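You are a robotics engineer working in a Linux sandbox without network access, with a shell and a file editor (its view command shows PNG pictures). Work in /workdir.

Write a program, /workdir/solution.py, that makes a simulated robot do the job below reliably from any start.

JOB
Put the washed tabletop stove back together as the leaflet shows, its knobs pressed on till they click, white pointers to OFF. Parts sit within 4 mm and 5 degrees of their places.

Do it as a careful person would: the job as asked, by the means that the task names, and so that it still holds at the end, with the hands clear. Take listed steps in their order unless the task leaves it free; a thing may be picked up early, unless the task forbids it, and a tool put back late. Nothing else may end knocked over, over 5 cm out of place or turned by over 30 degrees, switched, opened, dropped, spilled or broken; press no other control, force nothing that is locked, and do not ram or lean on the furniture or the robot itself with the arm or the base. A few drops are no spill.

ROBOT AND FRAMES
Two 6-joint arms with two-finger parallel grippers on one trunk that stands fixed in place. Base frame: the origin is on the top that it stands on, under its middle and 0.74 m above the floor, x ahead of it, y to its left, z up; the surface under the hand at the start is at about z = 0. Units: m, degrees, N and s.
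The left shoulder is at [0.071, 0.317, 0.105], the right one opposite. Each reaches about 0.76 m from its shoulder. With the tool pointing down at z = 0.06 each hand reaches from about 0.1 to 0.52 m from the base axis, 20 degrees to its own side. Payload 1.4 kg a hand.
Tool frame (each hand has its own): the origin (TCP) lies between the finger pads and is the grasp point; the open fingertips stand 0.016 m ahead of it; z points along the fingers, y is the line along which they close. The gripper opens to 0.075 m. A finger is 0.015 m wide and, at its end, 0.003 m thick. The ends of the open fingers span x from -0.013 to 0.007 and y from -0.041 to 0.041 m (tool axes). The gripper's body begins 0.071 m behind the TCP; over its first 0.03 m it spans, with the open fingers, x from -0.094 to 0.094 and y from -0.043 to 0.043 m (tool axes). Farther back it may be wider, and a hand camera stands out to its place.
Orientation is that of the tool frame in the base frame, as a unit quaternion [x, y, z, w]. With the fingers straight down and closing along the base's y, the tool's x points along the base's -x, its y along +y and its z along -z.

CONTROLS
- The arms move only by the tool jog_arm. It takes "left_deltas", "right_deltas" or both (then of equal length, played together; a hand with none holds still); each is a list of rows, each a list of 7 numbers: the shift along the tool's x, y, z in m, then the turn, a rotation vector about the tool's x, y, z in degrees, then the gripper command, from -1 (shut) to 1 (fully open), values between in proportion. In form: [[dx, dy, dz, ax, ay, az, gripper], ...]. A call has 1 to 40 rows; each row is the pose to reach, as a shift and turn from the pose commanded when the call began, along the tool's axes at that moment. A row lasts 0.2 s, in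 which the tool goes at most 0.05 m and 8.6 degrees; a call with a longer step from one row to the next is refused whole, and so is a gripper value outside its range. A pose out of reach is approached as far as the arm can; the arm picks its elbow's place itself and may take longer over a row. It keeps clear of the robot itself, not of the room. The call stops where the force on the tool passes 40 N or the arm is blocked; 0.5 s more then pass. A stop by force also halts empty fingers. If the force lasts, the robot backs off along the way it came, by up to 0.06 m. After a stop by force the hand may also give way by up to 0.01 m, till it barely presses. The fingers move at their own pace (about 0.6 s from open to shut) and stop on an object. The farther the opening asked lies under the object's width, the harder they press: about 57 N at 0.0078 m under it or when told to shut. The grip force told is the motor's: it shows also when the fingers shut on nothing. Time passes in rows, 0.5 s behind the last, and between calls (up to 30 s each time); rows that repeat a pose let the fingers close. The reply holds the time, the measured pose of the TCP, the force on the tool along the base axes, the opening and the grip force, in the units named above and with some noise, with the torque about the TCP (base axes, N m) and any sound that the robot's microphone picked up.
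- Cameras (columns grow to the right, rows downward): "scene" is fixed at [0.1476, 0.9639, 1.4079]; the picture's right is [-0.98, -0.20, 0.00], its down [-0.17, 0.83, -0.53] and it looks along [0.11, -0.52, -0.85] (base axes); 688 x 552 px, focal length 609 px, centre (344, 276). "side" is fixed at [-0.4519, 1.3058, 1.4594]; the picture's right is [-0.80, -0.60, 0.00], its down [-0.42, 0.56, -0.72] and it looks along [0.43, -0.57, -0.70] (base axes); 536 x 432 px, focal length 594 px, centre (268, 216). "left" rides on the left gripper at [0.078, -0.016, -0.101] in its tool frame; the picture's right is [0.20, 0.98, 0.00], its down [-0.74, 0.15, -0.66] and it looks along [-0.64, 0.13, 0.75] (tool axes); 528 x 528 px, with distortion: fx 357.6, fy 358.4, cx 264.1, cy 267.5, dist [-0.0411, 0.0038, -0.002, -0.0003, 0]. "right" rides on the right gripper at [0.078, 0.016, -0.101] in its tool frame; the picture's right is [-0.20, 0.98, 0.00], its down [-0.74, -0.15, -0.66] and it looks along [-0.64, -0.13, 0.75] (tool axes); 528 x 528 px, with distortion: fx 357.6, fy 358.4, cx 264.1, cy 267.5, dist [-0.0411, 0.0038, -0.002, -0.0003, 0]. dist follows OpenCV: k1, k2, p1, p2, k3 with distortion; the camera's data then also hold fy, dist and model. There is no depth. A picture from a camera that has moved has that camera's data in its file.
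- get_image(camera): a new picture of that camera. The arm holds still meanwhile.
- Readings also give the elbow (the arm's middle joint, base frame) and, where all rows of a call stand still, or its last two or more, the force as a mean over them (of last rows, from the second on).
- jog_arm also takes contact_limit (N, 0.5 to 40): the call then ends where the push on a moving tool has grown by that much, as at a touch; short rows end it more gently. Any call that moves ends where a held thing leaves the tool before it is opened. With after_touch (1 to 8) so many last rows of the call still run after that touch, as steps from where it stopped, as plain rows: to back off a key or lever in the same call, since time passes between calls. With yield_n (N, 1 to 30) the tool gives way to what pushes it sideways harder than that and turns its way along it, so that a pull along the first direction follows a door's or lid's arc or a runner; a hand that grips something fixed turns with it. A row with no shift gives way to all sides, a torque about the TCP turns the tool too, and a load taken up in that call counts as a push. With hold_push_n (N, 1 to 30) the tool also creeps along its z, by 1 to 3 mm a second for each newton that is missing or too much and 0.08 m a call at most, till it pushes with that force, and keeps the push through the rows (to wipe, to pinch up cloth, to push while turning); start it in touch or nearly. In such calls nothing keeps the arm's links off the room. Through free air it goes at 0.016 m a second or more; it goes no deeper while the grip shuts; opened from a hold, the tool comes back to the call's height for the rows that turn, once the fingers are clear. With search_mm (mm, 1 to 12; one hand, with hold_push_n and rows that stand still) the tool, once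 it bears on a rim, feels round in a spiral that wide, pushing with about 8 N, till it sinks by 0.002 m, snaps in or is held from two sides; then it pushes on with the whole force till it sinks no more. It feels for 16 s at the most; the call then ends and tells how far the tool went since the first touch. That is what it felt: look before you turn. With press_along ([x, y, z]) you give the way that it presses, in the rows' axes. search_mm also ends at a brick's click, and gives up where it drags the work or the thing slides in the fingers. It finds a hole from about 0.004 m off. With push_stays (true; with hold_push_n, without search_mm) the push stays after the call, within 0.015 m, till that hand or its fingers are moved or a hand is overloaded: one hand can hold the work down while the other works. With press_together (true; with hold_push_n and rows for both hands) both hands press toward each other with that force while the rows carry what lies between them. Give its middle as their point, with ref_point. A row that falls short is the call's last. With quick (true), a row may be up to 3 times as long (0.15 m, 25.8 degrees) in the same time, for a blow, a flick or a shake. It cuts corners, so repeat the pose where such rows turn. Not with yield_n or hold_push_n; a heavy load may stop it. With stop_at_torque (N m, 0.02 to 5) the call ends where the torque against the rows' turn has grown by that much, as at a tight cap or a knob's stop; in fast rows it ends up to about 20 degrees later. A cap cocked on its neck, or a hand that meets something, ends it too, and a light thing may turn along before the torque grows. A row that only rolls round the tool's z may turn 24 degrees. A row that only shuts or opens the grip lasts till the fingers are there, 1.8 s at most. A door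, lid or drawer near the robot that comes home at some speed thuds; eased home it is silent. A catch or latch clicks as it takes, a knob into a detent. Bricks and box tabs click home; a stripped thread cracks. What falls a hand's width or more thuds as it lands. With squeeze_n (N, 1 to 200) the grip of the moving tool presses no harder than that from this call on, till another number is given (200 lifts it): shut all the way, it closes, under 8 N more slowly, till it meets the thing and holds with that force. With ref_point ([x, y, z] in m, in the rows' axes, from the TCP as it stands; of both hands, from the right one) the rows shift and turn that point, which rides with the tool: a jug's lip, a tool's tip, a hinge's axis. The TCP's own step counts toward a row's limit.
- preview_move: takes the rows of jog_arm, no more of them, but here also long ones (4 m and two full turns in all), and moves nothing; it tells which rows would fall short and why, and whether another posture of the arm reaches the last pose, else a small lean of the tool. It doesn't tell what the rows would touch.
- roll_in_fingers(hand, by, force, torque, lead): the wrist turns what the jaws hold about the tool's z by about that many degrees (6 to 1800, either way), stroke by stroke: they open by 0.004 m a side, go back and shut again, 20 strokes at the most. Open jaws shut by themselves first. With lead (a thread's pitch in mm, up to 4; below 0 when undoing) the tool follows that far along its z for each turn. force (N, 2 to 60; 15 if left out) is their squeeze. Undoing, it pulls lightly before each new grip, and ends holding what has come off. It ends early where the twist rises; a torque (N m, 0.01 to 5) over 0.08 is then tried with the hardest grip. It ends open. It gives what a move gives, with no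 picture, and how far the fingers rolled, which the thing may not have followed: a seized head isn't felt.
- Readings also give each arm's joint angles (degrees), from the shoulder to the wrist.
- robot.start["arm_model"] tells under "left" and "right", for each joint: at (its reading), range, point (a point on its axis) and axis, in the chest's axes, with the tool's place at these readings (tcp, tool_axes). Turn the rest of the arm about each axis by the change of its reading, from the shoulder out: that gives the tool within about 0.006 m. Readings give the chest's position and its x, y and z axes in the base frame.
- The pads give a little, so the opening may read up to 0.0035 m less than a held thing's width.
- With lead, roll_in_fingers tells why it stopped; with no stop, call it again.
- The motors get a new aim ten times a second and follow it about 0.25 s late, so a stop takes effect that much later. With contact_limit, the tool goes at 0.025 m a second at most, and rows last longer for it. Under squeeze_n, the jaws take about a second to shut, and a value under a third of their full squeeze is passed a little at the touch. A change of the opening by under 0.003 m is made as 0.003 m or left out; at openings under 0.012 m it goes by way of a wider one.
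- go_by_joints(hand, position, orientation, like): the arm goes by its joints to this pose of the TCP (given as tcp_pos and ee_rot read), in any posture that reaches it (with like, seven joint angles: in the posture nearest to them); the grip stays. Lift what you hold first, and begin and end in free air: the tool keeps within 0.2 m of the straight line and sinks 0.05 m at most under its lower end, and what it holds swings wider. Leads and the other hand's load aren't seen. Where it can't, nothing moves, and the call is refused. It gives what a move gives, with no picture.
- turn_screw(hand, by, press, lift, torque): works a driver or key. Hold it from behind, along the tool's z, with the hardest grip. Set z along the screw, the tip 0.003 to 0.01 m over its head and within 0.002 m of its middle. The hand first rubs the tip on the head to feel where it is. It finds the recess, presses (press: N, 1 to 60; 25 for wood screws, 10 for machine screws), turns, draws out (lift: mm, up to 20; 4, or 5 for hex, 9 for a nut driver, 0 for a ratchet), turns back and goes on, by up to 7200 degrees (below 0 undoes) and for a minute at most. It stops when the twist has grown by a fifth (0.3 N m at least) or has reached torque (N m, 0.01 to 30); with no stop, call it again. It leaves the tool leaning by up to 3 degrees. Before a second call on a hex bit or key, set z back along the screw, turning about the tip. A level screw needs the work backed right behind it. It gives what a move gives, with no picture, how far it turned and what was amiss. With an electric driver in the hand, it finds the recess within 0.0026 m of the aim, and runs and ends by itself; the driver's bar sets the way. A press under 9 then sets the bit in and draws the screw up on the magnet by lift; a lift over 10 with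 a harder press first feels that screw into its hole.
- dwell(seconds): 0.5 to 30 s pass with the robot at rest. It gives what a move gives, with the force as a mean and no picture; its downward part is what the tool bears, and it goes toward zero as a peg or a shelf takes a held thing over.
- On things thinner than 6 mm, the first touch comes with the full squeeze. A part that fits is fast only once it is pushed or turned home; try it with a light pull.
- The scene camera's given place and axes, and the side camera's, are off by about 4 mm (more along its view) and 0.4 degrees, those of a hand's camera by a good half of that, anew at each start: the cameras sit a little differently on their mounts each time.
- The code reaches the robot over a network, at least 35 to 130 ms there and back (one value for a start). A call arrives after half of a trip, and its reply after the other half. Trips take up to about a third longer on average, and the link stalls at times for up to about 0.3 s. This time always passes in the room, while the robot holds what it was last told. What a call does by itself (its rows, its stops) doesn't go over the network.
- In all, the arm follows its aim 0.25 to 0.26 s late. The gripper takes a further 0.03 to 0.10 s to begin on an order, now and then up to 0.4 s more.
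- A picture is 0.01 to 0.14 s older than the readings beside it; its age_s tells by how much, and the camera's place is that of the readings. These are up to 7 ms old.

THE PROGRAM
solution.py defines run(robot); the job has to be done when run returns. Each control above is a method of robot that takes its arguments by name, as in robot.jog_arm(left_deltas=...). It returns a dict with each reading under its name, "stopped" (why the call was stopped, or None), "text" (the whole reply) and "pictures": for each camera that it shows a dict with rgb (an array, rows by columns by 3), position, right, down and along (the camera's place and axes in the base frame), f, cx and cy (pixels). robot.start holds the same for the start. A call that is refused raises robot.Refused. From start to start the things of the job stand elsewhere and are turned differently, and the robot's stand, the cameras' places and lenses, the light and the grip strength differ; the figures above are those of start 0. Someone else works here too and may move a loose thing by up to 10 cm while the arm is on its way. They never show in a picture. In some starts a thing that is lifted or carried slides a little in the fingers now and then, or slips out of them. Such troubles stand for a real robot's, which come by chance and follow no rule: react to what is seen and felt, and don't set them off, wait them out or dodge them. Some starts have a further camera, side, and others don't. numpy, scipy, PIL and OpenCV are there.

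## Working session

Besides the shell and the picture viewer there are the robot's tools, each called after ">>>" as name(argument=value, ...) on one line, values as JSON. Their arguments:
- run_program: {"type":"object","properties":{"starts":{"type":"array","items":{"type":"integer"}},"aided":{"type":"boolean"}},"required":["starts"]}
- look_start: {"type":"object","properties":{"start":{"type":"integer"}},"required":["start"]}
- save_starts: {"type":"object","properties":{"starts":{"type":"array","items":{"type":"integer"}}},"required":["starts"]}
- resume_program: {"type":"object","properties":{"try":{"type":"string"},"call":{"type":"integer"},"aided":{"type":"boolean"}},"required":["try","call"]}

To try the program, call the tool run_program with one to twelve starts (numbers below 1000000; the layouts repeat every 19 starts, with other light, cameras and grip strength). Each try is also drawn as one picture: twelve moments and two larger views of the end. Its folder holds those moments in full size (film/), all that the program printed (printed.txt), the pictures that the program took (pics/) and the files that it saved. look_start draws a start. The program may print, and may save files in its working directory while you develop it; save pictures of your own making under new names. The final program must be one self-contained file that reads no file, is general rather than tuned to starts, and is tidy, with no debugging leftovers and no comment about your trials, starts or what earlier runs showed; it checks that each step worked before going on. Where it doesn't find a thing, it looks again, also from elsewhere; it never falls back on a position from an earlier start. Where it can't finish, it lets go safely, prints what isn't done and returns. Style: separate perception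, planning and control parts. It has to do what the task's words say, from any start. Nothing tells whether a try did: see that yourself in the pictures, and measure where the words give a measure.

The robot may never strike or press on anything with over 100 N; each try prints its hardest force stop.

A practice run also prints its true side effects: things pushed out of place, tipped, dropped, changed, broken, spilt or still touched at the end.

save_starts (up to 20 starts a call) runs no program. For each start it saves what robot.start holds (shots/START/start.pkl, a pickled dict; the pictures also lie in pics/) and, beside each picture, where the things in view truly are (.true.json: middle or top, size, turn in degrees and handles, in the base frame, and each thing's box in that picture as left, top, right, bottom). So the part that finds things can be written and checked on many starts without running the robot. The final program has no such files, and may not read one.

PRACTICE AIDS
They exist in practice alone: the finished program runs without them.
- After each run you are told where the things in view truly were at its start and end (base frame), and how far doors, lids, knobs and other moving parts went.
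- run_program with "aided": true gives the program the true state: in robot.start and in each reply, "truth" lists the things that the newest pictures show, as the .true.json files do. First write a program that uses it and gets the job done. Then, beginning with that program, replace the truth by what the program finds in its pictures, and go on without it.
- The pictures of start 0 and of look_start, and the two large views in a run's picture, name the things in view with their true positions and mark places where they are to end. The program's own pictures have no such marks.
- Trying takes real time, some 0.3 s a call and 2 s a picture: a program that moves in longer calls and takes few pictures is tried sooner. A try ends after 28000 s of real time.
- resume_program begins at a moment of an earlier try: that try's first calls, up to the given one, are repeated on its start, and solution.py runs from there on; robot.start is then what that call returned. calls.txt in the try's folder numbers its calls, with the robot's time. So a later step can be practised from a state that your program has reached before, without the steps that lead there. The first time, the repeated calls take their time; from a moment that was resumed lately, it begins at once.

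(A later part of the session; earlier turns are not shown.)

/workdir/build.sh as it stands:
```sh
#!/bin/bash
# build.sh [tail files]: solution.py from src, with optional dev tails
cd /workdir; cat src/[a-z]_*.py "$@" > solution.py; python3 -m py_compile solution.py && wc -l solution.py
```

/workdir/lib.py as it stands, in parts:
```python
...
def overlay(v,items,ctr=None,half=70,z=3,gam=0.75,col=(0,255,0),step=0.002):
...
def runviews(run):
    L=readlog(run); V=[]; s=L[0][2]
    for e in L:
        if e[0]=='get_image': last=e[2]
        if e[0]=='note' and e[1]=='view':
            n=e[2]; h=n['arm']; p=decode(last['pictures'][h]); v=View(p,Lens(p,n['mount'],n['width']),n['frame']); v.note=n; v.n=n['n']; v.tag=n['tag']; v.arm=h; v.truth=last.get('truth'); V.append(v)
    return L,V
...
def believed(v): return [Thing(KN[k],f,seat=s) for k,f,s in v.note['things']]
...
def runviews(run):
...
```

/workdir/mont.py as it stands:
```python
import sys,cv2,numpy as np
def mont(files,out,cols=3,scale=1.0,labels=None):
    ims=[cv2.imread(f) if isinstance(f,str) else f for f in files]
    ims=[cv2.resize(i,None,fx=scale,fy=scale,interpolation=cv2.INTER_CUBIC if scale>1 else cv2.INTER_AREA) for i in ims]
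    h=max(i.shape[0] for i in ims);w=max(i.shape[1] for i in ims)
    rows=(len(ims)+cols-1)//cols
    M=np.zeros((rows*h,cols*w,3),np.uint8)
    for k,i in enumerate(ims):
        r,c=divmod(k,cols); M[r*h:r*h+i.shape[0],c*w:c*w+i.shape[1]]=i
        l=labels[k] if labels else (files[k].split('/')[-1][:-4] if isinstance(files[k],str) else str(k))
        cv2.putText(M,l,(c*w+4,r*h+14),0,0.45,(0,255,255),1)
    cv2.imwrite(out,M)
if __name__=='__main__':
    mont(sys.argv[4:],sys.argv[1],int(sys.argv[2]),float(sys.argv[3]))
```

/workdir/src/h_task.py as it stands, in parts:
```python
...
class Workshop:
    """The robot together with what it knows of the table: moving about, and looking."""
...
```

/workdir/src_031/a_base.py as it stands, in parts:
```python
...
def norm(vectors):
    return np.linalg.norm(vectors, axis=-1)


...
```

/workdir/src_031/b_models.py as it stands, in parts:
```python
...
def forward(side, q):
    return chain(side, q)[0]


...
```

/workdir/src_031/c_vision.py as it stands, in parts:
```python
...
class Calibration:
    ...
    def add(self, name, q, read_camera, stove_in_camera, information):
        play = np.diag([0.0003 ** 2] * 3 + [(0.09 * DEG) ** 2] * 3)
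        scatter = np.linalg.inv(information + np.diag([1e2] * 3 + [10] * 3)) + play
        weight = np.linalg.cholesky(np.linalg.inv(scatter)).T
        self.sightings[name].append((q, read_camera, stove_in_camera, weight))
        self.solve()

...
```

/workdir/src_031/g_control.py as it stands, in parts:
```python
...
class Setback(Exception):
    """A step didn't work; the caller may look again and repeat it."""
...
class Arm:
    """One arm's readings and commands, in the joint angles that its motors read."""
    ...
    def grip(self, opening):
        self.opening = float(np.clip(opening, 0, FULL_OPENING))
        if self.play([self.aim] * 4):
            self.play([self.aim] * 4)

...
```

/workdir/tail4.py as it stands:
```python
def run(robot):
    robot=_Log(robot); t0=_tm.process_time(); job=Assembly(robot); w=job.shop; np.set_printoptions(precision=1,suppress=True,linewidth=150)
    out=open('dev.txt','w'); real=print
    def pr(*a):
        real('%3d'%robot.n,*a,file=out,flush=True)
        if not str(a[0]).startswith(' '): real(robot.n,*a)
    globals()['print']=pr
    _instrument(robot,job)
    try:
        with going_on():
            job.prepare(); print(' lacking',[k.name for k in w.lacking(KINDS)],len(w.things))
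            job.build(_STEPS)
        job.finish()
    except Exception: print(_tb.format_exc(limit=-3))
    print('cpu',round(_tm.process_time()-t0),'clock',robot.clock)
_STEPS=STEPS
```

```bash
cd /workdir; awk '$1>=470 && $1<=690' runs/031_start514/dev.txt | grep -v brush | cut -c1-150 | head -40; awk '$1>=509 && $1<=560' runs/031_start514/dev.txt | cut -c1-150 | head -50; grep -n -B2 -A32 "^FIRST_END\|^class Brush\|^def guard_marks" src/f_grasps.py | head -90
```

```text
487    both 0.67 [ 0.5  0.1  0.1  0.7 -0.8 -0.2] [ 0.   1.2 -2.9 14.4 36.8]
509    both 0.61 [-7.2  0.3 -4.3 -0.6  6.4  0.1] [-6.2 -5.7  1.1 -3.  -4.2]
509 Setback: the guard's second end missed its clip
517    both 0.61 [-1.1  0.4  0.1  0.3  1.   0.3] [ 0.4  2.7  0.7 60.1 49.3]
534    both 0.53 [-6.7 -0.1  1.3  0.6  6.6 -0.5] [ -6.4 -10.7  -6.    7.8  36.1]
534 Setback: the guard's first end missed its clip
542    both 0.54 [-3.   2.  -0.3  0.1  1.8  0.6] [-2.5  0.   2.9 60.  50.5]
559    both 0.59 [ 4.7 -2.7  0.6 -0.9 -3.4 -0.6] [ 4.2  3.1 -8.3 -1.2 39.5]
559 Setback: the guard's first end missed its clip
567    both 0.53 [-2.9  8.1  0.2 -0.5  1.  -0.1] [-0.9 -0.9  8.7 54.  54.7]
591    both 0.51 [ 2.  -6.5 -1.   0.8 -1.   0.4] [  1.5   4.  -11.5  11.   34.4]
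614    both 0.57 [ 5.8 -0.5  2.4 -0.7 -6.1 -0.1] [ 8.1  6.7  0.5 -3.2  0.3]
614 Setback: the guard's second end missed its clip
622    both 0.7 [ 6.8 -0.3  2.7 -0.2 -6.2 -0.5] [ 5.5  3.8 -1.5 52.3 52.2]
646    both 0.67 [ 0.6 -1.5 -1.1  0.4  0.   0.2] [-0.7  1.1 -5.7  7.4 33.4]
668    both 0.62 [-0.7  0.1 -0.8 -1.1  0.3  0.1] [ 0.8 -0.1  0.8 -2.2  0.8]
681    guard 0.71 [-4.  -0.1 -1.  -0.2  3.1 -0.2]
685    under 0.83 [-0.5  1.5  0.4  0.3 -0.5  0. ]
685  > knob 2 left stop cost 2.8 lean 8 
689    reach [ 0.1  0.3 -0.8]
509    both 0.61 [-7.2  0.3 -4.3 -0.6  6.4  0.1] [-6.2 -5.7  1.1 -3.  -4.2]
509 Setback: the guard's second end missed its clip
517    both 0.61 [-1.1  0.4  0.1  0.3  1.   0.3] [ 0.4  2.7  0.7 60.1 49.3]
519    brush [ 3.3  3.3 -6.  41.  42. ] [ 4.4  4.5 -4.5 29.  36. ] [-0.05, -0.02, -0.03]
520    brush [-3.3 -3.3 -6.  39.5 42. ] [-2.7 -2.6 -4.2 28.  36.7] [-0.01, 0.0, 0.05]
521    brush [ 3.3  3.3 -6.  38.  42. ] [ 0.7  1.  -7.7 36.5 41.4] [-0.01, -0.08, -0.04]
522    brush [-3.3 -3.3 -6.  36.5 42. ] [-3.5 -4.6 -5.8 23.7 35.9] [-0.08, 0.03, 0.03]
523    brush [ 3.3  3.3 -6.  35.  42. ] [ 2.5  1.6 -6.3 34.1 42.6] [0.0, -0.08, -0.07]
524    brush [-3.3 -3.3 -6.  33.5 42. ] [-2.  -3.2 -5.9 19.2 35.5] [0.02, 0.06, 0.0]
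525    brush [ 3.3  3.3 -6.  32.  42. ] [ 3.9  2.8 -5.2 33.1 42.9] [0.01, -0.04, -0.05]
526    brush [-3.3 -3.3 -6.  30.5 42. ] [-1.9 -2.4 -5.7 17.1 35.7] [-0.09, 0.02, 0.02]
527    brush [ 3.3  3.3 -6.  29.  42. ] [ 4.6  2.6 -6.5 29.3 42.5] [0.0, -0.11, -0.07]
528    brush [-3.3 -3.3 -6.  27.5 42. ] [-1.7 -3.7 -5.8 14.3 35.3] [-0.02, -0.06, -0.1]
534    both 0.53 [-6.7 -0.1  1.3  0.6  6.6 -0.5] [ -6.4 -10.7  -6.    7.8  36.1]
534 Setback: the guard's first end missed its clip
542    both 0.54 [-3.   2.  -0.3  0.1  1.8  0.6] [-2.5  0.   2.9 60.  50.5]
544    brush [ 3.3  3.3 -6.  41.  42. ] [ 5.   6.4 -5.7 32.4 37.9] [-0.02, 0.02, -0.03]
545    brush [-3.3 -3.3 -6.  39.5 42. ] [-2.9 -0.2 -6.2 27.4 35.6] [-0.02, 0.05, 0.07]
546    brush [ 3.3  3.3 -6.  38.  42. ] [-0.9  1.6 -6.7 33.5 39.8] [-0.04, -0.04, -0.04]
547    brush [-3.3 -3.3 -6.  36.5 42. ] [-1.9 -3.1 -6.2 26.6 36.1] [-0.02, 0.03, 0.01]
548    brush [ 3.3  3.3 -6.  35.  42. ] [ 2.9  3.7 -6.9 34.  41.8] [-0.02, 0.0, -0.05]
549    brush [-3.3 -3.3 -6.  33.5 42. ] [-4.7 -3.4 -6.1 20.5 35.8] [-0.03, 0.07, 0.07]
550    brush [ 3.3  3.3 -6.  32.  42. ] [ 3.7  3.  -6.1 29.7 41. ] [-0.05, -0.01, -0.09]
551    brush [-3.3 -3.3 -6.  30.5 42. ] [-3.1 -4.1 -6.3 17.7 36.1] [-0.08, 0.06, 0.03]
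552    brush [ 3.3  3.3 -6.  29.  42. ] [ 3.5  2.5 -6.9 28.5 42.1] [-0.04, -0.02, -0.05]
553    brush [-3.3 -3.3 -6.  27.5 42. ] [-2.5 -2.6 -6.1 14.  36.1] [-0.03, 0.06, 0.04]
559    both 0.59 [ 4.7 -2.7  0.6 -0.9 -3.4 -0.6] [ 4.2  3.1 -8.3 -1.2 39.5]
559 Setback: the guard's first end missed its clip
256-
257-@dataclasses.dataclass
258:class Brushing:
259-    """How one end of the guard is worked into its clip, in marks."""
260-    end: int            # 0 for the first end, 1 for the second
261-    start: list
262-    swing: list         # to either side
263-    free: list          # the marks in which nothing holds the guard before that end touches
264-    home: list          # where it goes once it has dropped in
265-
266-
267:FIRST_END = Brushing(0, [0, 0, -6, 41, 42], [3.3, 3.3, 0, 0, 0], [1, 1, 1, 1, 1], [[0, 0, -5, 8, 38]])
268-SECOND_END = Brushing(1, [0, 0, 4.5, 10, 38], [0, 3.3, 0, 0, 0], [1, 1, 0, 1, 1], [[0, 0, 3, 4, 7], [0, 0, 1, -3, -3]])
269-
270-
271-def guard_poses(seat, first, marks):
272-    """Poses of the guard over its seat; first is the side (1 or -1) of the end that goes ahead."""
273-    across_first, across_second, along, height_first, height_second = marks.T * MM
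274-    slope = first / (2 * GUARD.radius)
275-    turn = rot_z(slope * (across_second - across_first)) @ rot_x(slope * (height_first - height_second))
276-    place = np.c_[(across_first + across_second) / 2, first * along, (height_first + height_second) / 2]
277-    return seat @ pose(turn, place)
278-
279-
280:def guard_marks(seat, first, frame):
281-    """The marks of a pose of the guard."""
282-    across, along, height = apply(inv(seat) @ frame, np.outer([first, -first], [0, GUARD.radius, 0])).T / MM
283-    return np.r_[across, first * along.mean(), height]
284-
285-
286-def centred(hold, planned):
287-    """A part's pose in the tool frame once the pads have lined it up as planned along their closing axis."""
288-    turn = Rotation.align_vectors([[0, 1, 0]], [hold[:3, :3] @ planned[1, :3]])[0].as_matrix()
289-    tips = shift(z=0.012)
290-    hold = tips @ pose(turn) @ inv(tips) @ hold
291-    return shift(y=planned[1, 3] - hold[1, 3]) @ hold
292-
293-
294-def settled(seen, before):
295-    """A newly seen pose, level if it is nearly so, and not spun about the axis of a round part."""
296-    frame = seen.frame
297-    if tilt_of(frame) < 3 * DEG and seen.kind is not GUARD:
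298-        middle = shift(z=seen.kind.height / 2)
299-        frame = pose(rot_z(yaw_of(frame)), (frame @ middle)[:3, 3]) @ inv(middle)
300-    return frame if seen.kind.turns else frame @ pose(rot_z(yaw_of(inv(frame) @ before)))
```

```bash
cd /workdir; cat > stress.py <<'E'

def _stress():
    import zlib
    state={}
    rests,travel,init=Workshop.rests,Arm.travel,Workshop.__init__
    def init_(s,robot):
        init(s,robot); state['rng']=np.random.default_rng(zlib.crc32(robot.start['pictures']['scene']['rgb'].tobytes())); state['done']=set()
    def rests_(s,thing,views,slack):
        ok=rests(s,thing,views,slack); fam=thing.kind.family
        if ok and _sys._getframe(1).f_code.co_name=='transfer' and fam not in state['done'] and state['rng'].random()<{'support':0.35,'guard':0.3,'knob':0.06}.get(fam,0.12):
            state['done'].add(fam); print('FORCED miss',thing.kind.name,'slack',slack); return False
        return ok
    def travel_(s,path,speed=1.0):
        if speed<1 and s.burden is None and len(path)>2 and norm(path[-1]-path[0])>0.2 and state['rng'].random()<0.08:
            k=max(2,int(len(path)*state['rng'].uniform(0,0.7))); travel(s,path[:k],speed)
            s.grip(s.width+0.012); s.grip(0); print('FORCED drop',forward(s.side,s.q)[:3,3]*1e3)
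            raise Setback('dropped')
        travel(s,path,speed)
    Workshop.rests,Arm.travel,Workshop.__init__=rests_,travel_,init_
_stress()
E
./build.sh dev.py tail4.py stress.py
```

```text
2915 solution.py
```

>>> run_program(starts=[524,525,526,527,528,529,530,531,515,517], aided=true)

```text
start 524: the program ran to its end; ended at 1935 s after 856 calls; force stops 0; side effects: none; picture: runs/032_start524/film.png
truly, at the start (base frame, m): green tabletop stove middle [0.323, 0.098, 0.04], turned -88.0 degrees; drip bowl middle [0.551, -0.293, 0.017], turned 137.0 degrees; large flame ring middle [0.465, 0.475, 0.019], turned -90.0 degrees; large flame cover middle [0.382, -0.296, 0.017], turned -86.0 degrees; pot support middle [0.34, 0.6, 0.033], turned -90.0 degrees; drip bowl middle [0.523, -0.484, 0.017], turned -114.0 degrees; small flame ring middle [0.553, 0.419, 0.019], turned -87.0 degrees; small flame cover middle [0.358, -0.381, 0.017], turned -2.0 degrees; pot support middle [0.34, 0.44, 0.033], turned -90.0 degrees; drip bowl middle [0.292, -0.506, 0.016], turned -106.0 degrees; medium flame ring middle [0.465, 0.398, 0.019], turned -90.0 degrees; medium flame cover middle [0.257, -0.33, 0.017], turned 72.0 degrees; pot support middle [0.49, 0.6, 0.033], turned -90.0 degrees; wind guard middle [0.38, -0.179, 0.048], turned 2.0 degrees; red stove knob middle [0.208, 0.632, 0.023], turned -35.0 degrees; red stove knob middle [0.204, 0.512, 0.023], turned 58.0 degrees
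truly, at the end (base frame, m): green tabletop stove middle [0.323, 0.098, 0.04], turned -88.0 degrees; drip bowl middle [0.338, -0.047, 0.062], turned -162.0 degrees; large flame ring middle [0.329, 0.242, 0.076], turned 180.0 degrees; large flame cover middle [0.329, 0.242, 0.085], turned 55.0 degrees; pot support middle [0.332, 0.098, 0.078], turned -178.0 degrees; drip bowl middle [0.327, 0.244, 0.062], turned 73.0 degrees; small flame ring middle [0.333, 0.098, 0.076], turned -135.0 degrees; small flame cover middle [0.333, 0.098, 0.085], turned 71.0 degrees; pot support middle [0.337, -0.048, 0.078], turned -178.0 degrees; drip bowl middle [0.333, 0.097, 0.062], turned 11.0 degrees; medium flame ring middle [0.339, -0.047, 0.076], turned -167.0 degrees; medium flame cover middle [0.339, -0.047, 0.085], turned 148.0 degrees; pot support middle [0.328, 0.242, 0.078], turned -178.0 degrees; wind guard middle [0.41, 0.1, 0.093], turned 92.0 degrees; red stove knob middle [0.238, 0.094, 0.071], turned -89.0 degrees; red stove knob middle [0.232, 0.239, 0.071], turned -88.0 degrees
225 FORCED miss medium flame ring slack 0.0045
225 Setback: the medium flame ring doesn't rest as it should
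291 Setback: the large flame ring isn't under the hand
339 FORCED drop [ 369.1 -292.3   70.3]
339 Setback: dropped
447 FORCED drop [ 215.6 -293.6  148.6]
447 Setback: dropped
655 FORCED miss wind guard slack 0.0045
655 Setback: the wind guard doesn't rest as it should
856 The stove is back together.
856 cpu 155 clock 1935.0

start 525: the program ran to its end; ended at 3602 s after 1123 calls; force stops 0; side effects: none; picture: runs/032_start525/film.png
truly, at the start (base frame, m): green tabletop stove middle [0.259, 0.042, 0.04], turned -92.0 degrees; drip bowl middle [0.52, -0.344, 0.017], turned -2.0 degrees; large flame ring middle [0.409, 0.395, 0.019], turned -2.0 degrees; large flame cover middle [0.296, -0.284, 0.017], turned 0.0 degrees; pot support middle [0.319, 0.538, 0.033], turned -73.0 degrees; drip bowl middle [0.406, -0.552, 0.017], turned 15.0 degrees; small flame ring middle [0.531, 0.404, 0.015], turned 109.0 degrees; small flame cover middle [0.235, -0.365, 0.017], turned -90.0 degrees; pot support middle [0.291, 0.384, 0.033], turned -92.0 degrees; drip bowl middle [0.19, -0.527, 0.017], turned -118.0 degrees; medium flame ring middle [0.464, 0.317, 0.019], turned -165.0 degrees; medium flame cover middle [0.205, -0.295, 0.017], turned -90.0 degrees; pot support middle [0.496, 0.572, 0.033], turned -151.0 degrees; wind guard middle [0.34, -0.231, 0.048], turned 0.0 degrees; red stove knob middle [0.165, 0.498, 0.023], turned -108.0 degrees; red stove knob middle [0.163, 0.417, 0.023], turned 168.0 degrees
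truly, at the end (base frame, m): green tabletop stove middle [0.259, 0.042, 0.04], turned -92.0 degrees; drip bowl middle [0.265, -0.102, 0.062], turned 90.0 degrees; large flame ring middle [0.275, 0.187, 0.076], turned -53.0 degrees; large flame cover middle [0.275, 0.188, 0.085], turned -23.0 degrees; pot support middle [0.27, 0.041, 0.078], turned 178.0 degrees; drip bowl middle [0.275, 0.186, 0.062], turned 117.0 degrees; small flame ring middle [0.27, 0.042, 0.076], turned 58.0 degrees; small flame cover middle [0.27, 0.042, 0.085], turned -2.0 degrees; pot support middle [0.263, -0.103, 0.078], turned 178.0 degrees; drip bowl middle [0.271, 0.042, 0.062], turned 2.0 degrees; medium flame ring middle [0.266, -0.103, 0.076], turned -170.0 degrees; medium flame cover middle [0.265, -0.103, 0.085], turned 21.0 degrees; pot support middle [0.275, 0.187, 0.078], turned 88.0 degrees; wind guard middle [0.347, 0.04, 0.093], turned 88.0 degrees; red stove knob middle [0.174, 0.045, 0.071], turned -92.0 degrees; red stove knob middle [0.169, -0.1, 0.071], turned -92.0 degrees
314 FORCED miss small flame cover slack 0.0045
314 Setback: the small flame cover doesn't rest as it should
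486 FORCED miss pot support slack 0.0028
486 Setback: the pot support doesn't rest as it should
643 FORCED drop [169.1 392.6 144.7]
643 Setback: dropped
692 FORCED drop [126.7 421.2 179. ]
692 Setback: dropped
766 Setback: no knob can be found
843 Setback: the knob isn't where it was
895 Setback: the knob isn't where it was
954 Setback: no knob can be found
1026 Setback: the knob isn't where it was
1081 Setback: the knob isn't where it was
1123 Traceback (most recent call last):
  File "solution.py", line 1877, in run
    stopped = self.play(poses[k:k + 40], **options)
  File "solution.py", line 1858, in play
    self.read(self.robot.jog_arm(**{self.name + "_deltas": rows.tolist()}, **options))
              ~~~~~~~~~~~~~~~~~~^^^^^^^^^^^^^^^^^^^^^^^^^^^^^^^^^^^^^^^^^^^^^^^^^^^^^
  File "solution.py", line 2860, in call
    if _tm.process_time() > 1100: raise RuntimeError('dev cpu cap')
                                  ^^^^^^^^^^^^^^^^^^^^^^^^^^^^^^^^^
RuntimeError: dev cpu cap

1123 cpu 1106 clock 3602.1

start 526: the program ran to its end; ended at 2527 s after 777 calls; force stops 0; side effects: none; picture: runs/032_start526/film.png
truly, at the start (base frame, m): green tabletop stove middle [0.336, 0.139, 0.04], turned -91.0 degrees; drip bowl middle [0.499, -0.23, 0.017], turned -164.0 degrees; large flame ring middle [0.467, 0.536, 0.019], turned -91.0 degrees; large flame cover middle [0.338, -0.224, 0.017], turned -91.0 degrees; pot support middle [0.346, 0.694, 0.033], turned -97.0 degrees; drip bowl middle [0.523, -0.43, 0.017], turned -80.0 degrees; small flame ring middle [0.581, 0.563, 0.016], turned -115.0 degrees; small flame cover middle [0.194, -0.369, 0.017], turned -86.0 degrees; pot support middle [0.358, 0.516, 0.033], turned 98.0 degrees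; drip bowl middle [0.311, -0.428, 0.017], turned -131.0 degrees; medium flame ring middle [0.523, 0.411, 0.016], turned 73.0 degrees; medium flame cover middle [0.317, -0.302, 0.017], turned -147.0 degrees; pot support middle [0.493, 0.661, 0.033], turned -91.0 degrees; wind guard middle [0.384, -0.14, 0.048], turned -1.0 degrees; red stove knob middle [0.144, 0.474, 0.013], turned -110.0 degrees; red stove knob middle [0.16, 0.583, 0.013], turned 89.0 degrees
truly, at the end (base frame, m): green tabletop stove middle [0.336, 0.139, 0.04], turned -91.0 degrees; drip bowl middle [0.345, -0.005, 0.062], turned -129.0 degrees; large flame ring middle [0.467, 0.536, 0.019], turned -91.0 degrees; large flame cover middle [0.338, -0.224, 0.017], turned -89.0 degrees; pot support middle [0.346, 0.694, 0.033], turned -97.0 degrees; drip bowl middle [0.349, 0.285, 0.062], turned 46.0 degrees; small flame ring middle [0.581, 0.563, 0.016], turned -115.0 degrees; small flame cover middle [0.194, -0.369, 0.017], turned -86.0 degrees; pot support middle [0.358, 0.516, 0.033], turned 98.0 degrees; drip bowl middle [0.347, 0.141, 0.062], turned -88.0 degrees; medium flame ring middle [0.497, 0.373, 0.023], turned 158.0 degrees; medium flame cover middle [0.319, -0.303, 0.017], turned -146.0 degrees; pot support middle [0.493, 0.661, 0.033], turned -91.0 degrees; wind guard middle [0.384, -0.14, 0.048], turned -1.0 degrees; red stove knob middle [0.144, 0.474, 0.013], turned -110.0 degrees; red stove knob middle [0.16, 0.583, 0.013], turned 89.0 degrees
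92 FORCED drop [ 272.5 -417.5  124.3]
92 Setback: dropped
176 Setback: the right arm was held up: stopped in row 6 (right hand): the held thing left the tool; the commanded pose is now the measured one
199 FORCED drop [ 287.9 -306.8  169.8]
199 Setback: dropped
280 FORCED drop [418.2 351.9 159.2]
280 Setback: dropped
293 Setback: the medium flame ring isn't under the hand
303 Setback: the medium flame ring isn't under the hand
341 Setback: the medium flame ring isn't where it was
373 Setback: the medium flame ring isn't under the hand
373 Setback: no medium flame ring could be put on
387 Setback: the medium flame ring isn't under the hand
397 Setback: the medium flame ring isn't under the hand
407 Setback: the medium flame ring isn't under the hand
467 Setback: the medium flame ring isn't under the hand
475 Setback: the medium flame ring isn't where it was
475 Setback: no medium flame ring could be put on
562 Setback: the medium flame ring isn't under the hand
597 Setback: the medium flame ring isn't under the hand
607 Setback: the medium flame ring isn't under the hand
607 Setback: no medium flame ring could be put on
623 Setback: the medium flame ring isn't under the hand
631 Setback: the medium flame ring isn't where it was
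663 Setback: the medium flame ring isn't where it was
695 Setback: the medium flame ring isn't where it was
725 Setback: the medium flame ring isn't under the hand
725 Setback: no medium flame ring could be put on
739 Setback: the medium flame ring isn't where it was
773 Setback: the medium flame ring isn't under the hand
777 Traceback (most recent call last):
  File "solution.py", line 1877, in run
    stopped = self.play(poses[k:k + 40], **options)
  File "solution.py", line 1858, in play
    self.read(self.robot.jog_arm(**{self.name + "_deltas": rows.tolist()}, **options))
              ~~~~~~~~~~~~~~~~~~^^^^^^^^^^^^^^^^^^^^^^^^^^^^^^^^^^^^^^^^^^^^^^^^^^^^^
  File "solution.py", line 2860, in call
    if _tm.process_time() > 1100: raise RuntimeError('dev cpu cap')
                                  ^^^^^^^^^^^^^^^^^^^^^^^^^^^^^^^^^
RuntimeError: dev cpu cap

777 cpu 1100 clock 2526.5

start 527: the program ran to its end; ended at 1804 s after 513 calls; force stops 0; side effects: none; picture: runs/032_start527/film.png
truly, at the start (base frame, m): green tabletop stove middle [0.263, -0.001, 0.04], turned -89.0 degrees; drip bowl middle [0.414, -0.386, 0.017], turned -89.0 degrees; large flame ring middle [0.415, 0.375, 0.019], turned -90.0 degrees; large flame cover middle [0.299, -0.373, 0.017], turned -89.0 degrees; pot support middle [0.29, 0.5, 0.033], turned -90.0 degrees; drip bowl middle [0.361, -0.601, 0.017], turned 70.0 degrees; small flame ring middle [0.508, 0.262, 0.019], turned 117.0 degrees; small flame cover middle [0.24, -0.424, 0.017], turned -89.0 degrees; pot support middle [0.29, 0.34, 0.033], turned -90.0 degrees; drip bowl middle [0.196, -0.557, 0.017], turned 174.0 degrees; medium flame ring middle [0.388, 0.45, 0.019], turned 96.0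 degrees; medium flame cover middle [0.208, -0.354, 0.017], turned -89.0 degrees; pot support middle [0.51, 0.528, 0.032], turned -156.0 degrees; wind guard middle [0.343, -0.288, 0.048], turned 1.0 degrees; red stove knob middle [0.129, 0.351, 0.019], turned -165.0 degrees; red stove knob middle [0.086, 0.477, 0.013], turned -167.0 degrees
truly, at the end (base frame, m): green tabletop stove middle [0.263, -0.001, 0.04], turned -89.0 degrees; drip bowl middle [0.277, -0.144, 0.062], turned -52.0 degrees; large flame ring middle [0.271, 0.144, 0.076], turned 111.0 degrees; large flame cover middle [0.271, 0.145, 0.085], turned -36.0 degrees; pot support middle [0.282, 0.388, 0.043], turned -112.0 degrees; drip bowl middle [0.274, 0.0, 0.062], turned 162.0 degrees; small flame ring middle [0.274, -0.001, 0.076], turned 8.0 degrees; small flame cover middle [0.273, -0.001, 0.085], turned 3.0 degrees; pot support middle [0.29, 0.34, 0.033], turned -90.0 degrees; drip bowl middle [0.272, 0.145, 0.062], turned -106.0 degrees; medium flame ring middle [0.278, -0.146, 0.076], turned 14.0 degrees; medium flame cover middle [0.277, -0.146, 0.085], turned 5.0 degrees; pot support middle [0.511, 0.528, 0.032], turned -156.0 degrees; wind guard middle [0.343, -0.288, 0.048], turned 1.0 degrees; red stove knob middle [0.129, 0.351, 0.019], turned -165.0 degrees; red stove knob middle [0.086, 0.477, 0.013], turned -167.0 degrees
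94 FORCED miss drip bowl slack 0.0045
94 Setback: the drip bowl doesn't rest as it should
248 FORCED drop [273.2 225.4 199. ]
248 Setback: dropped
379 FORCED drop [238.7 362.1 183.1]
379 Setback: dropped
390 Setback: the pot support isn't where it was
394 Setback: the pot support isn't where it was
398 Setback: the pot support isn't where it was
402 Setback: the pot support isn't where it was
402 Setback: no pot support could be put on
412 Setback: the pot support isn't where it was
416 Setback: the pot support isn't where it was
420 Setback: the pot support isn't where it was
424 Setback: the pot support isn't where it was
428 Setback: the pot support isn't where it was
428 Setback: no pot support could be put on
438 Setback: the pot support isn't where it was
442 Setback: the pot support isn't where it was
446 Setback: the pot support isn't where it was
450 Setback: the pot support isn't where it was
454 Setback: the pot support isn't where it was
454 Setback: no pot support could be put on
464 Setback: the pot support isn't where it was
468 Setback: the pot support isn't where it was
472 Setback: the pot support isn't where it was
476 Setback: the pot support isn't where it was
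480 Setback: the pot support isn't where it was
480 Setback: no pot support could be put on
490 Setback: the pot support isn't where it was
494 Setback: the pot support isn't where it was
498 Setback: the pot support isn't where it was
502 Setback: the pot support isn't where it was
506 Setback: the pot support isn't where it was
506 Setback: no pot support could be put on
513 Not put on: pot support, pot support, pot support, wind guard, knob, knob, knob.
513 cpu 774 clock 1804.0

start 528: the program ran to its end; ended at 2127 s after 900 calls; force stops 0; side effects: none; picture: runs/032_start528/film.png
truly, at the start (base frame, m): green tabletop stove middle [0.313, 0.063, 0.04], turned -91.0 degrees; drip bowl middle [0.513, -0.355, 0.017], turned 72.0 degrees; large flame ring middle [0.565, 0.317, 0.016], turned -177.0 degrees; large flame cover middle [0.4, -0.352, 0.017], turned 93.0 degrees; pot support middle [0.34, 0.55, 0.033], turned -90.0 degrees; drip bowl middle [0.503, -0.571, 0.016], turned 72.0 degrees; small flame ring middle [0.535, 0.39, 0.019], turned -90.0 degrees; small flame cover middle [0.292, -0.424, 0.017], turned 60.0 degrees; pot support middle [0.34, 0.39, 0.033], turned -90.0 degrees; drip bowl middle [0.33, -0.55, 0.017], turned -123.0 degrees; medium flame ring middle [0.461, 0.395, 0.019], turned 72.0 degrees; pot support middle [0.534, 0.61, 0.031], turned -68.0 degrees; wind guard middle [0.399, -0.244, 0.048], turned -2.0 degrees; red stove knob middle [0.154, 0.473, 0.013], turned 58.0 degrees; red stove knob middle [0.231, 0.605, 0.023], turned 173.0 degrees; red stove knob middle [0.166, 0.357, 0.013], turned -88.0 degrees
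truly, at the end (base frame, m): green tabletop stove middle [0.313, 0.063, 0.04], turned -91.0 degrees; drip bowl middle [0.324, 0.064, 0.062], turned 88.0 degrees; large flame ring middle [0.325, 0.208, 0.076], turned -92.0 degrees; large flame cover middle [0.325, 0.208, 0.085], turned -88.0 degrees; pot support middle [0.323, 0.062, 0.078], turned 180.0 degrees; drip bowl middle [0.322, -0.083, 0.062], turned -158.0 degrees; small flame ring middle [0.323, 0.063, 0.076], turned 79.0 degrees; small flame cover middle [0.323, 0.063, 0.085], turned 138.0 degrees; pot support middle [0.321, -0.081, 0.078], turned 179.0 degrees; drip bowl middle [0.325, 0.209, 0.062], turned -13.0 degrees; medium flame ring middle [0.322, -0.083, 0.076], turned 11.0 degrees; medium flame cover middle [0.322, -0.083, 0.085], turned 20.0 degrees; pot support middle [0.326, 0.207, 0.078], turned 179.0 degrees; wind guard middle [0.4, 0.061, 0.093], turned 89.0 degrees; red stove knob middle [0.228, 0.064, 0.071], turned -91.0 degrees; red stove knob middle [0.226, -0.081, 0.071], turned -91.0 degrees
138 Setback: the right arm was held up: stopped in row 9 (right hand): the held thing left the tool; the commanded pose is now the measured one
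159 FORCED drop [ 463.2 -513.    70.7]
159 Setback: dropped
312 FORCED miss large flame ring slack 0.0045
312 Setback: the large flame ring doesn't rest as it should
366 FORCED miss large flame cover slack 0.008
366 Setback: the large flame cover doesn't rest as it should
478 FORCED miss pot support slack 0.0028
478 Setback: the pot support doesn't rest as it should
680 FORCED miss wind guard slack 0.0045
680 Setback: the wind guard doesn't rest as it should
900 The stove is back together.
900 cpu 224 clock 2126.7

start 529: the program ran to its end; ended at 2220 s after 947 calls; force stops 0; side effects: none; picture: runs/032_start529/film.png
truly, at the start (base frame, m): green tabletop stove middle [0.335, 0.045, 0.04], turned -91.0 degrees; drip bowl middle [0.501, -0.332, 0.017], turned -166.0 degrees; large flame ring middle [0.465, 0.425, 0.019], turned -90.0 degrees; large flame cover middle [0.349, -0.332, 0.017], turned -88.0 degrees; pot support middle [0.334, 0.583, 0.033], turned -64.0 degrees; drip bowl middle [0.534, -0.54, 0.017], turned -4.0 degrees; small flame ring middle [0.548, 0.431, 0.019], turned -54.0 degrees; small flame cover middle [0.291, -0.383, 0.017], turned -88.0 degrees; pot support middle [0.34, 0.39, 0.033], turned -90.0 degrees; drip bowl middle [0.226, -0.537, 0.017], turned -32.0 degrees; medium flame ring middle [0.519, 0.312, 0.019], turned -127.0 degrees; medium flame cover middle [0.259, -0.314, 0.017], turned -88.0 degrees; pot support middle [0.523, 0.59, 0.033], turned -126.0 degrees; wind guard middle [0.392, -0.246, 0.048], turned 2.0 degrees; red stove knob middle [0.202, 0.542, 0.023], turned -42.0 degrees; red stove knob middle [0.151, 0.416, 0.013], turned 178.0 degrees
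truly, at the end (base frame, m): green tabletop stove middle [0.335, 0.045, 0.04], turned -91.0 degrees; drip bowl middle [0.345, 0.045, 0.062], turned -154.0 degrees; large flame ring middle [0.348, 0.191, 0.076], turned -126.0 degrees; large flame cover middle [0.348, 0.191, 0.085], turned -20.0 degrees; pot support middle [0.344, -0.101, 0.078], turned 179.0 degrees; drip bowl middle [0.342, -0.101, 0.062], turned 65.0 degrees; small flame ring middle [0.345, 0.045, 0.076], turned -107.0 degrees; small flame cover middle [0.345, 0.045, 0.085], turned -19.0 degrees; pot support middle [0.346, 0.044, 0.078], turned 179.0 degrees; drip bowl middle [0.349, 0.191, 0.062], turned -173.0 degrees; medium flame ring middle [0.343, -0.1, 0.076], turned -140.0 degrees; medium flame cover middle [0.343, -0.1, 0.085], turned 0.0 degrees; pot support middle [0.349, 0.19, 0.078], turned 179.0 degrees; wind guard middle [0.423, 0.044, 0.093], turned 89.0 degrees; red stove knob middle [0.247, -0.098, 0.071], turned -90.0 degrees; red stove knob middle [0.253, 0.192, 0.071], turned -93.0 degrees
97 FORCED miss drip bowl slack 0.0045
97 Setback: the drip bowl doesn't rest as it should
145 FORCED drop [ 407.8 -367.7  179.7]
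145 Setback: dropped
192 FORCED drop [ 431.4 -265.7  170.4]
192 Setback: dropped
358 FORCED drop [265.5 -18.9 116.1]
358 Setback: dropped
479 FORCED miss pot support slack 0.0028
479 Setback: the pot support doesn't rest as it should
661 FORCED miss wind guard slack 0.0045
661 Setback: the wind guard doesn't rest as it should
947 The stove is back together.
947 cpu 240 clock 2219.7

start 530: the program ran to its end; ended at 3642 s after 1183 calls; force stops 0; side effects: none; picture: runs/032_start530/film.png
truly, at the start (base frame, m): green tabletop stove middle [0.263, 0.051, 0.04], turned -87.0 degrees; drip bowl middle [0.427, -0.365, 0.017], turned 45.0 degrees; large flame ring middle [0.499, 0.459, 0.019], turned -50.0 degrees; large flame cover middle [0.333, -0.516, 0.017], turned 48.0 degrees; pot support middle [0.292, 0.558, 0.033], turned -86.0 degrees; drip bowl middle [0.497, -0.529, 0.017], turned 107.0 degrees; small flame ring middle [0.516, 0.341, 0.019], turned 100.0 degrees; small flame cover middle [0.239, -0.381, 0.017], turned -89.0 degrees; pot support middle [0.303, 0.399, 0.033], turned -86.0 degrees; drip bowl middle [0.184, -0.499, 0.017], turned -33.0 degrees; medium flame ring middle [0.405, 0.451, 0.019], turned -4.0 degrees; medium flame cover middle [0.207, -0.312, 0.017], turned -89.0 degrees; pot support middle [0.507, 0.612, 0.031], turned -174.0 degrees; wind guard middle [0.341, -0.245, 0.048], turned 1.0 degrees; red stove knob middle [0.159, 0.602, 0.023], turned -6.0 degrees; red stove knob middle [0.104, 0.486, 0.013], turned -89.0 degrees
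truly, at the end (base frame, m): green tabletop stove middle [0.263, 0.051, 0.04], turned -87.0 degrees; drip bowl middle [0.267, 0.196, 0.062], turned -127.0 degrees; large flame ring middle [0.267, 0.197, 0.076], turned -99.0 degrees; large flame cover middle [0.267, 0.197, 0.085], turned 129.0 degrees; pot support middle [0.282, -0.094, 0.078], turned -177.0 degrees; drip bowl middle [0.274, 0.052, 0.062], turned -119.0 degrees; small flame ring middle [0.274, 0.051, 0.076], turned -138.0 degrees; small flame cover middle [0.274, 0.05, 0.085], turned 18.0 degrees; pot support middle [0.274, 0.052, 0.078], turned -177.0 degrees; drip bowl middle [0.281, -0.094, 0.062], turned 82.0 degrees; medium flame ring middle [0.281, -0.094, 0.076], turned -75.0 degrees; medium flame cover middle [0.281, -0.094, 0.085], turned 20.0 degrees; pot support middle [0.268, 0.196, 0.078], turned 93.0 degrees; wind guard middle [0.35, 0.054, 0.093], turned 93.0 degrees; red stove knob middle [0.185, -0.098, 0.071], turned -86.0 degrees; red stove knob middle [0.118, 0.438, 0.016], turned -83.0 degrees
120 FORCED miss drip bowl slack 0.0045
120 Setback: the drip bowl doesn't rest as it should
211 FORCED miss medium flame ring slack 0.0045
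211 Setback: the medium flame ring doesn't rest as it should
311 Setback: the large flame cover isn't under the hand
427 FORCED miss pot support slack 0.0028
427 Setback: the pot support doesn't rest as it should
633 FORCED miss wind guard slack 0.0045
633 Setback: the wind guard doesn't rest as it should
753 FORCED miss knob slack 0.0045
753 Setback: the knob doesn't rest as it should
797 FORCED drop [137.3 444.  100.6]
797 Setback: dropped
887 FORCED drop [161.6 376.6  96. ]
887 Setback: dropped
919 Setback: the right arm was held up: stopped in row 2 (right hand): the arm was blocked; the commanded pose is now the measured one
919 Setback: no knob can be found
993 Setback: the knob isn't where it was
1057 Setback: the knob isn't where it was
1121 Setback: the knob isn't where it was
1183 Traceback (most recent call last):
  File "solution.py", line 1877, in run
    stopped = self.play(poses[k:k + 40], **options)
  File "solution.py", line 1858, in play
    self.read(self.robot.jog_arm(**{self.name + "_deltas": rows.tolist()}, **options))
              ~~~~~~~~~~~~~~~~~~^^^^^^^^^^^^^^^^^^^^^^^^^^^^^^^^^^^^^^^^^^^^^^^^^^^^^
  File "solution.py", line 2860, in call
    if _tm.process_time() > 1100: raise RuntimeError('dev cpu cap')
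                                  ^^^^^^^^^^^^^^^^^^^^^^^^^^^^^^^^^
RuntimeError: dev cpu cap

1183 cpu 1107 clock 3641.8

start 531: the program ran to its end; ended at 2357 s after 1056 calls; force stops 0; side effects: none; picture: runs/032_start531/film.png
truly, at the start (base frame, m): green tabletop stove middle [0.327, 0.0, 0.04], turned -88.0 degrees; drip bowl middle [0.485, -0.381, 0.017], turned -141.0 degrees; large flame ring middle [0.465, 0.375, 0.019], turned -90.0 degrees; large flame cover middle [0.268, -0.393, 0.017], turned 55.0 degrees; pot support middle [0.34, 0.5, 0.033], turned -90.0 degrees; drip bowl middle [0.496, -0.568, 0.017], turned -161.0 degrees; small flame ring middle [0.558, 0.306, 0.019], turned -104.0 degrees; small flame cover middle [0.34, -0.594, 0.017], turned 74.0 degrees; pot support middle [0.349, 0.352, 0.033], turned 175.0 degrees; drip bowl middle [0.206, -0.6, 0.017], turned -31.0 degrees; medium flame ring middle [0.465, 0.298, 0.019], turned -90.0 degrees; medium flame cover middle [0.342, -0.487, 0.017], turned 67.0 degrees; pot support middle [0.551, 0.525, 0.033], turned 152.0 degrees; wind guard middle [0.34, -0.29, 0.048], turned 4.0 degrees; red stove knob middle [0.175, 0.537, 0.018], turned -150.0 degrees; red stove knob middle [0.178, 0.437, 0.019], turned 105.0 degrees
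truly, at the end (base frame, m): green tabletop stove middle [0.327, 0.0, 0.04], turned -88.0 degrees; drip bowl middle [0.343, -0.143, 0.062], turned 12.0 degrees; large flame ring middle [0.332, 0.146, 0.076], turned -135.0 degrees; large flame cover middle [0.332, 0.146, 0.085], turned 128.0 degrees; pot support middle [0.343, -0.143, 0.078], turned -177.0 degrees; drip bowl middle [0.331, 0.146, 0.062], turned -91.0 degrees; small flame ring middle [0.338, 0.001, 0.076], turned -152.0 degrees; small flame cover middle [0.338, 0.001, 0.085], turned 165.0 degrees; pot support middle [0.337, 0.0, 0.078], turned 92.0 degrees; drip bowl middle [0.337, 0.001, 0.062], turned 80.0 degrees; medium flame ring middle [0.344, -0.144, 0.076], turned 146.0 degrees; medium flame cover middle [0.344, -0.144, 0.085], turned 129.0 degrees; pot support middle [0.333, 0.147, 0.078], turned 92.0 degrees; wind guard middle [0.415, 0.003, 0.093], turned 92.0 degrees; red stove knob middle [0.248, -0.148, 0.071], turned -86.0 degrees; red stove knob middle [0.236, 0.142, 0.071], turned -89.0 degrees
74 FORCED drop [ 166.8 -609.2   80.1]
74 Setback: dropped
152 FORCED drop [ 443.5 -416.3   72. ]
152 Setback: dropped
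184 FORCED miss drip bowl slack 0.0045
184 Setback: the drip bowl doesn't rest as it should
223 FORCED drop [407.2 238.  151.3]
223 Setback: dropped
491 FORCED miss pot support slack 0.0028
491 Setback: the pot support doesn't rest as it should
572 Setback: the guard's first end missed its clip
616 Setback: the guard's second end missed its clip
660 Setback: the guard's second end missed its clip
692 Setback: the guard's first end missed its clip
738 Setback: the guard's second end missed its clip
797 FORCED miss wind guard slack 0.0045
797 Setback: the wind guard doesn't rest as it should
1056 The stove is back together.
1056 cpu 250 clock 2357.2

start 515: the program ran to its end; ended at 2286 s after 894 calls; force stops 0; side effects: none; picture: runs/032_start515/film.png
truly, at the start (base frame, m): green tabletop stove middle [0.323, 0.001, 0.04], turned -85.0 degrees; drip bowl middle [0.538, -0.412, 0.017], turned -178.0 degrees; large flame ring middle [0.451, 0.317, 0.019], turned 100.0 degrees; large flame cover middle [0.355, -0.426, 0.017], turned -27.0 degrees; pot support middle [0.375, 0.512, 0.033], turned -153.0 degrees; drip bowl middle [0.486, -0.548, 0.017], turned 65.0 degrees; small flame ring middle [0.535, 0.37, 0.019], turned -111.0 degrees; small flame cover middle [0.266, -0.411, 0.017], turned -180.0 degrees; pot support middle [0.34, 0.34, 0.033], turned -90.0 degrees; drip bowl middle [0.277, -0.598, 0.017], turned 21.0 degrees; medium flame ring middle [0.555, 0.277, 0.019], turned 47.0 degrees; pot support middle [0.581, 0.48, 0.031], turned 102.0 degrees; wind guard middle [0.39, -0.281, 0.048], turned 0.0 degrees; red stove knob middle [0.145, 0.322, 0.013], turned -162.0 degrees; red stove knob middle [0.205, 0.518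, 0.023], turned -160.0 degrees; red stove knob middle [0.133, 0.482, 0.013], turned -175.0 degrees
truly, at the end (base frame, m): green tabletop stove middle [0.323, 0.001, 0.04], turned -85.0 degrees; drip bowl middle [0.344, -0.142, 0.062], turned -69.0 degrees; large flame ring middle [0.321, 0.146, 0.076], turned 63.0 degrees; large flame cover middle [0.321, 0.147, 0.085], turned 47.0 degrees; pot support middle [0.333, 0.002, 0.078], turned 94.0 degrees; drip bowl middle [0.333, 0.003, 0.062], turned 101.0 degrees; small flame ring middle [0.334, 0.002, 0.076], turned -148.0 degrees; small flame cover middle [0.334, 0.002, 0.085], turned -105.0 degrees; pot support middle [0.344, -0.143, 0.078], turned -176.0 degrees; drip bowl middle [0.322, 0.147, 0.062], turned -157.0 degrees; medium flame ring middle [0.346, -0.143, 0.076], turned 71.0 degrees; medium flame cover middle [0.345, -0.143, 0.085], turned 5.0 degrees; pot support middle [0.324, 0.146, 0.078], turned 5.0 degrees; wind guard middle [0.41, 0.008, 0.093], turned 95.0 degrees; red stove knob middle [0.226, 0.138, 0.071], turned -86.0 degrees; red stove knob middle [0.249, -0.151, 0.071], turned -84.0 degrees
110 FORCED drop [ 437.9 -562.4   77. ]
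110 Setback: dropped
236 FORCED miss small flame ring slack 0.0045
236 Setback: the small flame ring doesn't rest as it should
460 FORCED miss pot support slack 0.0028
460 Setback: the pot support doesn't rest as it should
617 Setback: the fingers missed the knob
634 Setback: the fingers missed the knob
653 FORCED drop [244.6 -81.4 136.9]
653 Setback: dropped
683 Setback: no knob could be put on
782 FORCED drop [201.9 325.6 107.8]
782 Setback: dropped
816 FORCED miss knob slack 0.0045
816 Setback: the knob doesn't rest as it should
894 The stove is back together.
894 cpu 343 clock 2286.1

start 517: the program ran to its end; ended at 1630 s after 701 calls; force stops 0; side effects: none; picture: runs/032_start517/film.png
truly, at the start (base frame, m): green tabletop stove middle [0.317, 0.058, 0.04], turned -88.0 degrees; drip bowl middle [0.487, -0.345, 0.017], turned -76.0 degrees; large flame ring middle [0.464, 0.442, 0.019], turned -111.0 degrees; large flame cover middle [0.354, -0.3, 0.017], turned -90.0 degrees; pot support middle [0.34, 0.55, 0.033], turned -90.0 degrees; drip bowl middle [0.511, -0.514, 0.017], turned 2.0 degrees; small flame ring middle [0.557, 0.414, 0.019], turned 34.0 degrees; small flame cover middle [0.294, -0.35, 0.017], turned -90.0 degrees; pot support middle [0.34, 0.39, 0.033], turned -90.0 degrees; drip bowl middle [0.24, -0.476, 0.017], turned 123.0 degrees; medium flame ring middle [0.503, 0.313, 0.019], turned -34.0 degrees; medium flame cover middle [0.264, -0.28, 0.017], turned -90.0 degrees; pot support middle [0.529, 0.569, 0.033], turned -101.0 degrees; wind guard middle [0.399, -0.216, 0.048], turned 0.0 degrees; red stove knob middle [0.143, 0.486, 0.013], turned -137.0 degrees; red stove knob middle [0.244,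 0.517, 0.023], turned 22.0 degrees
truly, at the end (base frame, m): green tabletop stove middle [0.317, 0.058, 0.04], turned -88.0 degrees; drip bowl middle [0.327, 0.059, 0.062], turned -17.0 degrees; large flame ring middle [0.323, 0.204, 0.076], turned -142.0 degrees; large flame cover middle [0.322, 0.204, 0.085], turned 25.0 degrees; pot support middle [0.328, 0.059, 0.078], turned -178.0 degrees; drip bowl middle [0.333, -0.086, 0.062], turned 7.0 degrees; small flame ring middle [0.328, 0.058, 0.076], turned -16.0 degrees; small flame cover middle [0.327, 0.058, 0.085], turned -121.0 degrees; pot support middle [0.333, -0.087, 0.078], turned -178.0 degrees; drip bowl middle [0.322, 0.204, 0.062], turned -134.0 degrees; medium flame ring middle [0.335, -0.087, 0.076], turned -31.0 degrees; medium flame cover middle [0.334, -0.087, 0.085], turned 17.0 degrees; pot support middle [0.323, 0.205, 0.078], turned -177.0 degrees; wind guard middle [0.405, 0.062, 0.093], turned 92.0 degrees; red stove knob middle [0.227, 0.2, 0.071], turned -88.0 degrees; red stove knob middle [0.233, 0.055, 0.071], turned -89.0 degrees
297 FORCED drop [ 275.7 -323.1  105.9]
297 Setback: dropped
442 FORCED miss pot support slack 0.0028
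442 Setback: the pot support doesn't rest as it should
701 The stove is back together.
701 cpu 169 clock 1630.4
```

```bash
cd /workdir; export OMP_NUM_THREADS=1; cat > t.py <<'E'
from lib import *
ims=[]
for run,name,n0 in (('032_start525','knob',692),('032_start526','medium flame ring',280),('032_start527','support',379),('032_start530','knob',887)):
    L,V=runviews(run); vs=[v for v in V if v.n>n0]
    print(run,[(v.n,v.tag) for v in vs[:8]])
    seen={}
    for v in vs:
        for t in v.truth or []:
            if name in t['name']: seen.setdefault((tuple(np.round(t['centre'],3).tolist()),t['tilt'],t['yaw']),[]).append(v.n)
    for k,n in seen.items(): print('  ',k,n[:6],len(n))
    print([t for t in vs[0].truth if name in t['name']][:1])
    for v in vs[:2]: ims.append(overlay(v,[(t.kind.shape,t.frame) for t in believed(v)],z=0.8,step=0.004))
mont(ims,'v/a.png',4)
E
python3 t.py
```

```text
032_start525 [(697, 'look_at'), (699, 'look_at'), (701, 'sweep'), (703, 'sweep'), (705, 'sweep'), (707, 'sweep'), (709, 'sweep'), (711, 'sweep')]
   ((0.174, 0.045, 0.071), 0, -92.0) [697, 699, 701, 703, 705, 707] 195
   ((0.169, -0.1, 0.071), 0, -92.0) [697, 699, 701, 703, 705, 707] 195
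[{'name': 'red stove knob', 'centre': [0.174, 0.045, 0.071], 'size': [0.032, 0.032, 0.026], 'yaw': -92.0, 'tilt': 0, 'foot_top_z': [0.058, 0.084]}]
032_start526 [(285, 'look_at'), (287, 'look_at'), (289, 'look_at'), (291, 'look_at'), (293, 'hover_over'), (295, 'look_at'), (297, 'look_at'), (299, 'look_at')]
   ((0.497, 0.373, 0.023), 90, 158.0) [285, 287, 289, 291, 293, 295] 215
[{'name': 'medium flame ring', 'centre': [0.497, 0.373, 0.023], 'size': [0.048, 0.046, 0.017], 'yaw': 158.0, 'tilt': 90, 'foot_top_z': [-0.007, 0.053]}]
032_start527 [(384, 'look_at'), (386, 'look_at'), (388, 'look_at'), (390, 'look_at'), (392, 'look_at'), (394, 'look_at'), (396, 'look_at'), (398, 'look_at')]
   ((0.282, 0.388, 0.043), 10, -112.0) [384, 386, 388, 390, 392, 394] 60
   ((0.29, 0.34, 0.033), 0, -90.0) [384, 386, 388, 390, 392, 394] 60
   ((0.511, 0.528, 0.032), 4, -156.0) [384, 386, 388, 390, 392, 394] 60
[{'name': 'pot support', 'centre': [0.282, 0.388, 0.043], 'size': [0.121, 0.121, 0.045], 'yaw': -112.0, 'tilt': 10, 'foot_top_z': [0.007, 0.079]}]
032_start530 [(892, 'look_at'), (894, 'look_at'), (896, 'sweep'), (898, 'sweep'), (900, 'sweep'), (902, 'sweep'), (904, 'sweep'), (906, 'sweep')]
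   ((0.185, -0.098, 0.071), 0, -86.0) [892, 894, 896, 898, 900, 902] 135
   ((0.118, 0.438, 0.016), 93, -83.0) [892, 894, 896, 898, 900, 902] 135
[{'name': 'red stove knob', 'centre': [0.185, -0.098, 0.071], 'size': [0.032, 0.032, 0.026], 'yaw': -86.0, 'tilt': 0, 'foot_top_z': [0.058, 0.084]}]
```

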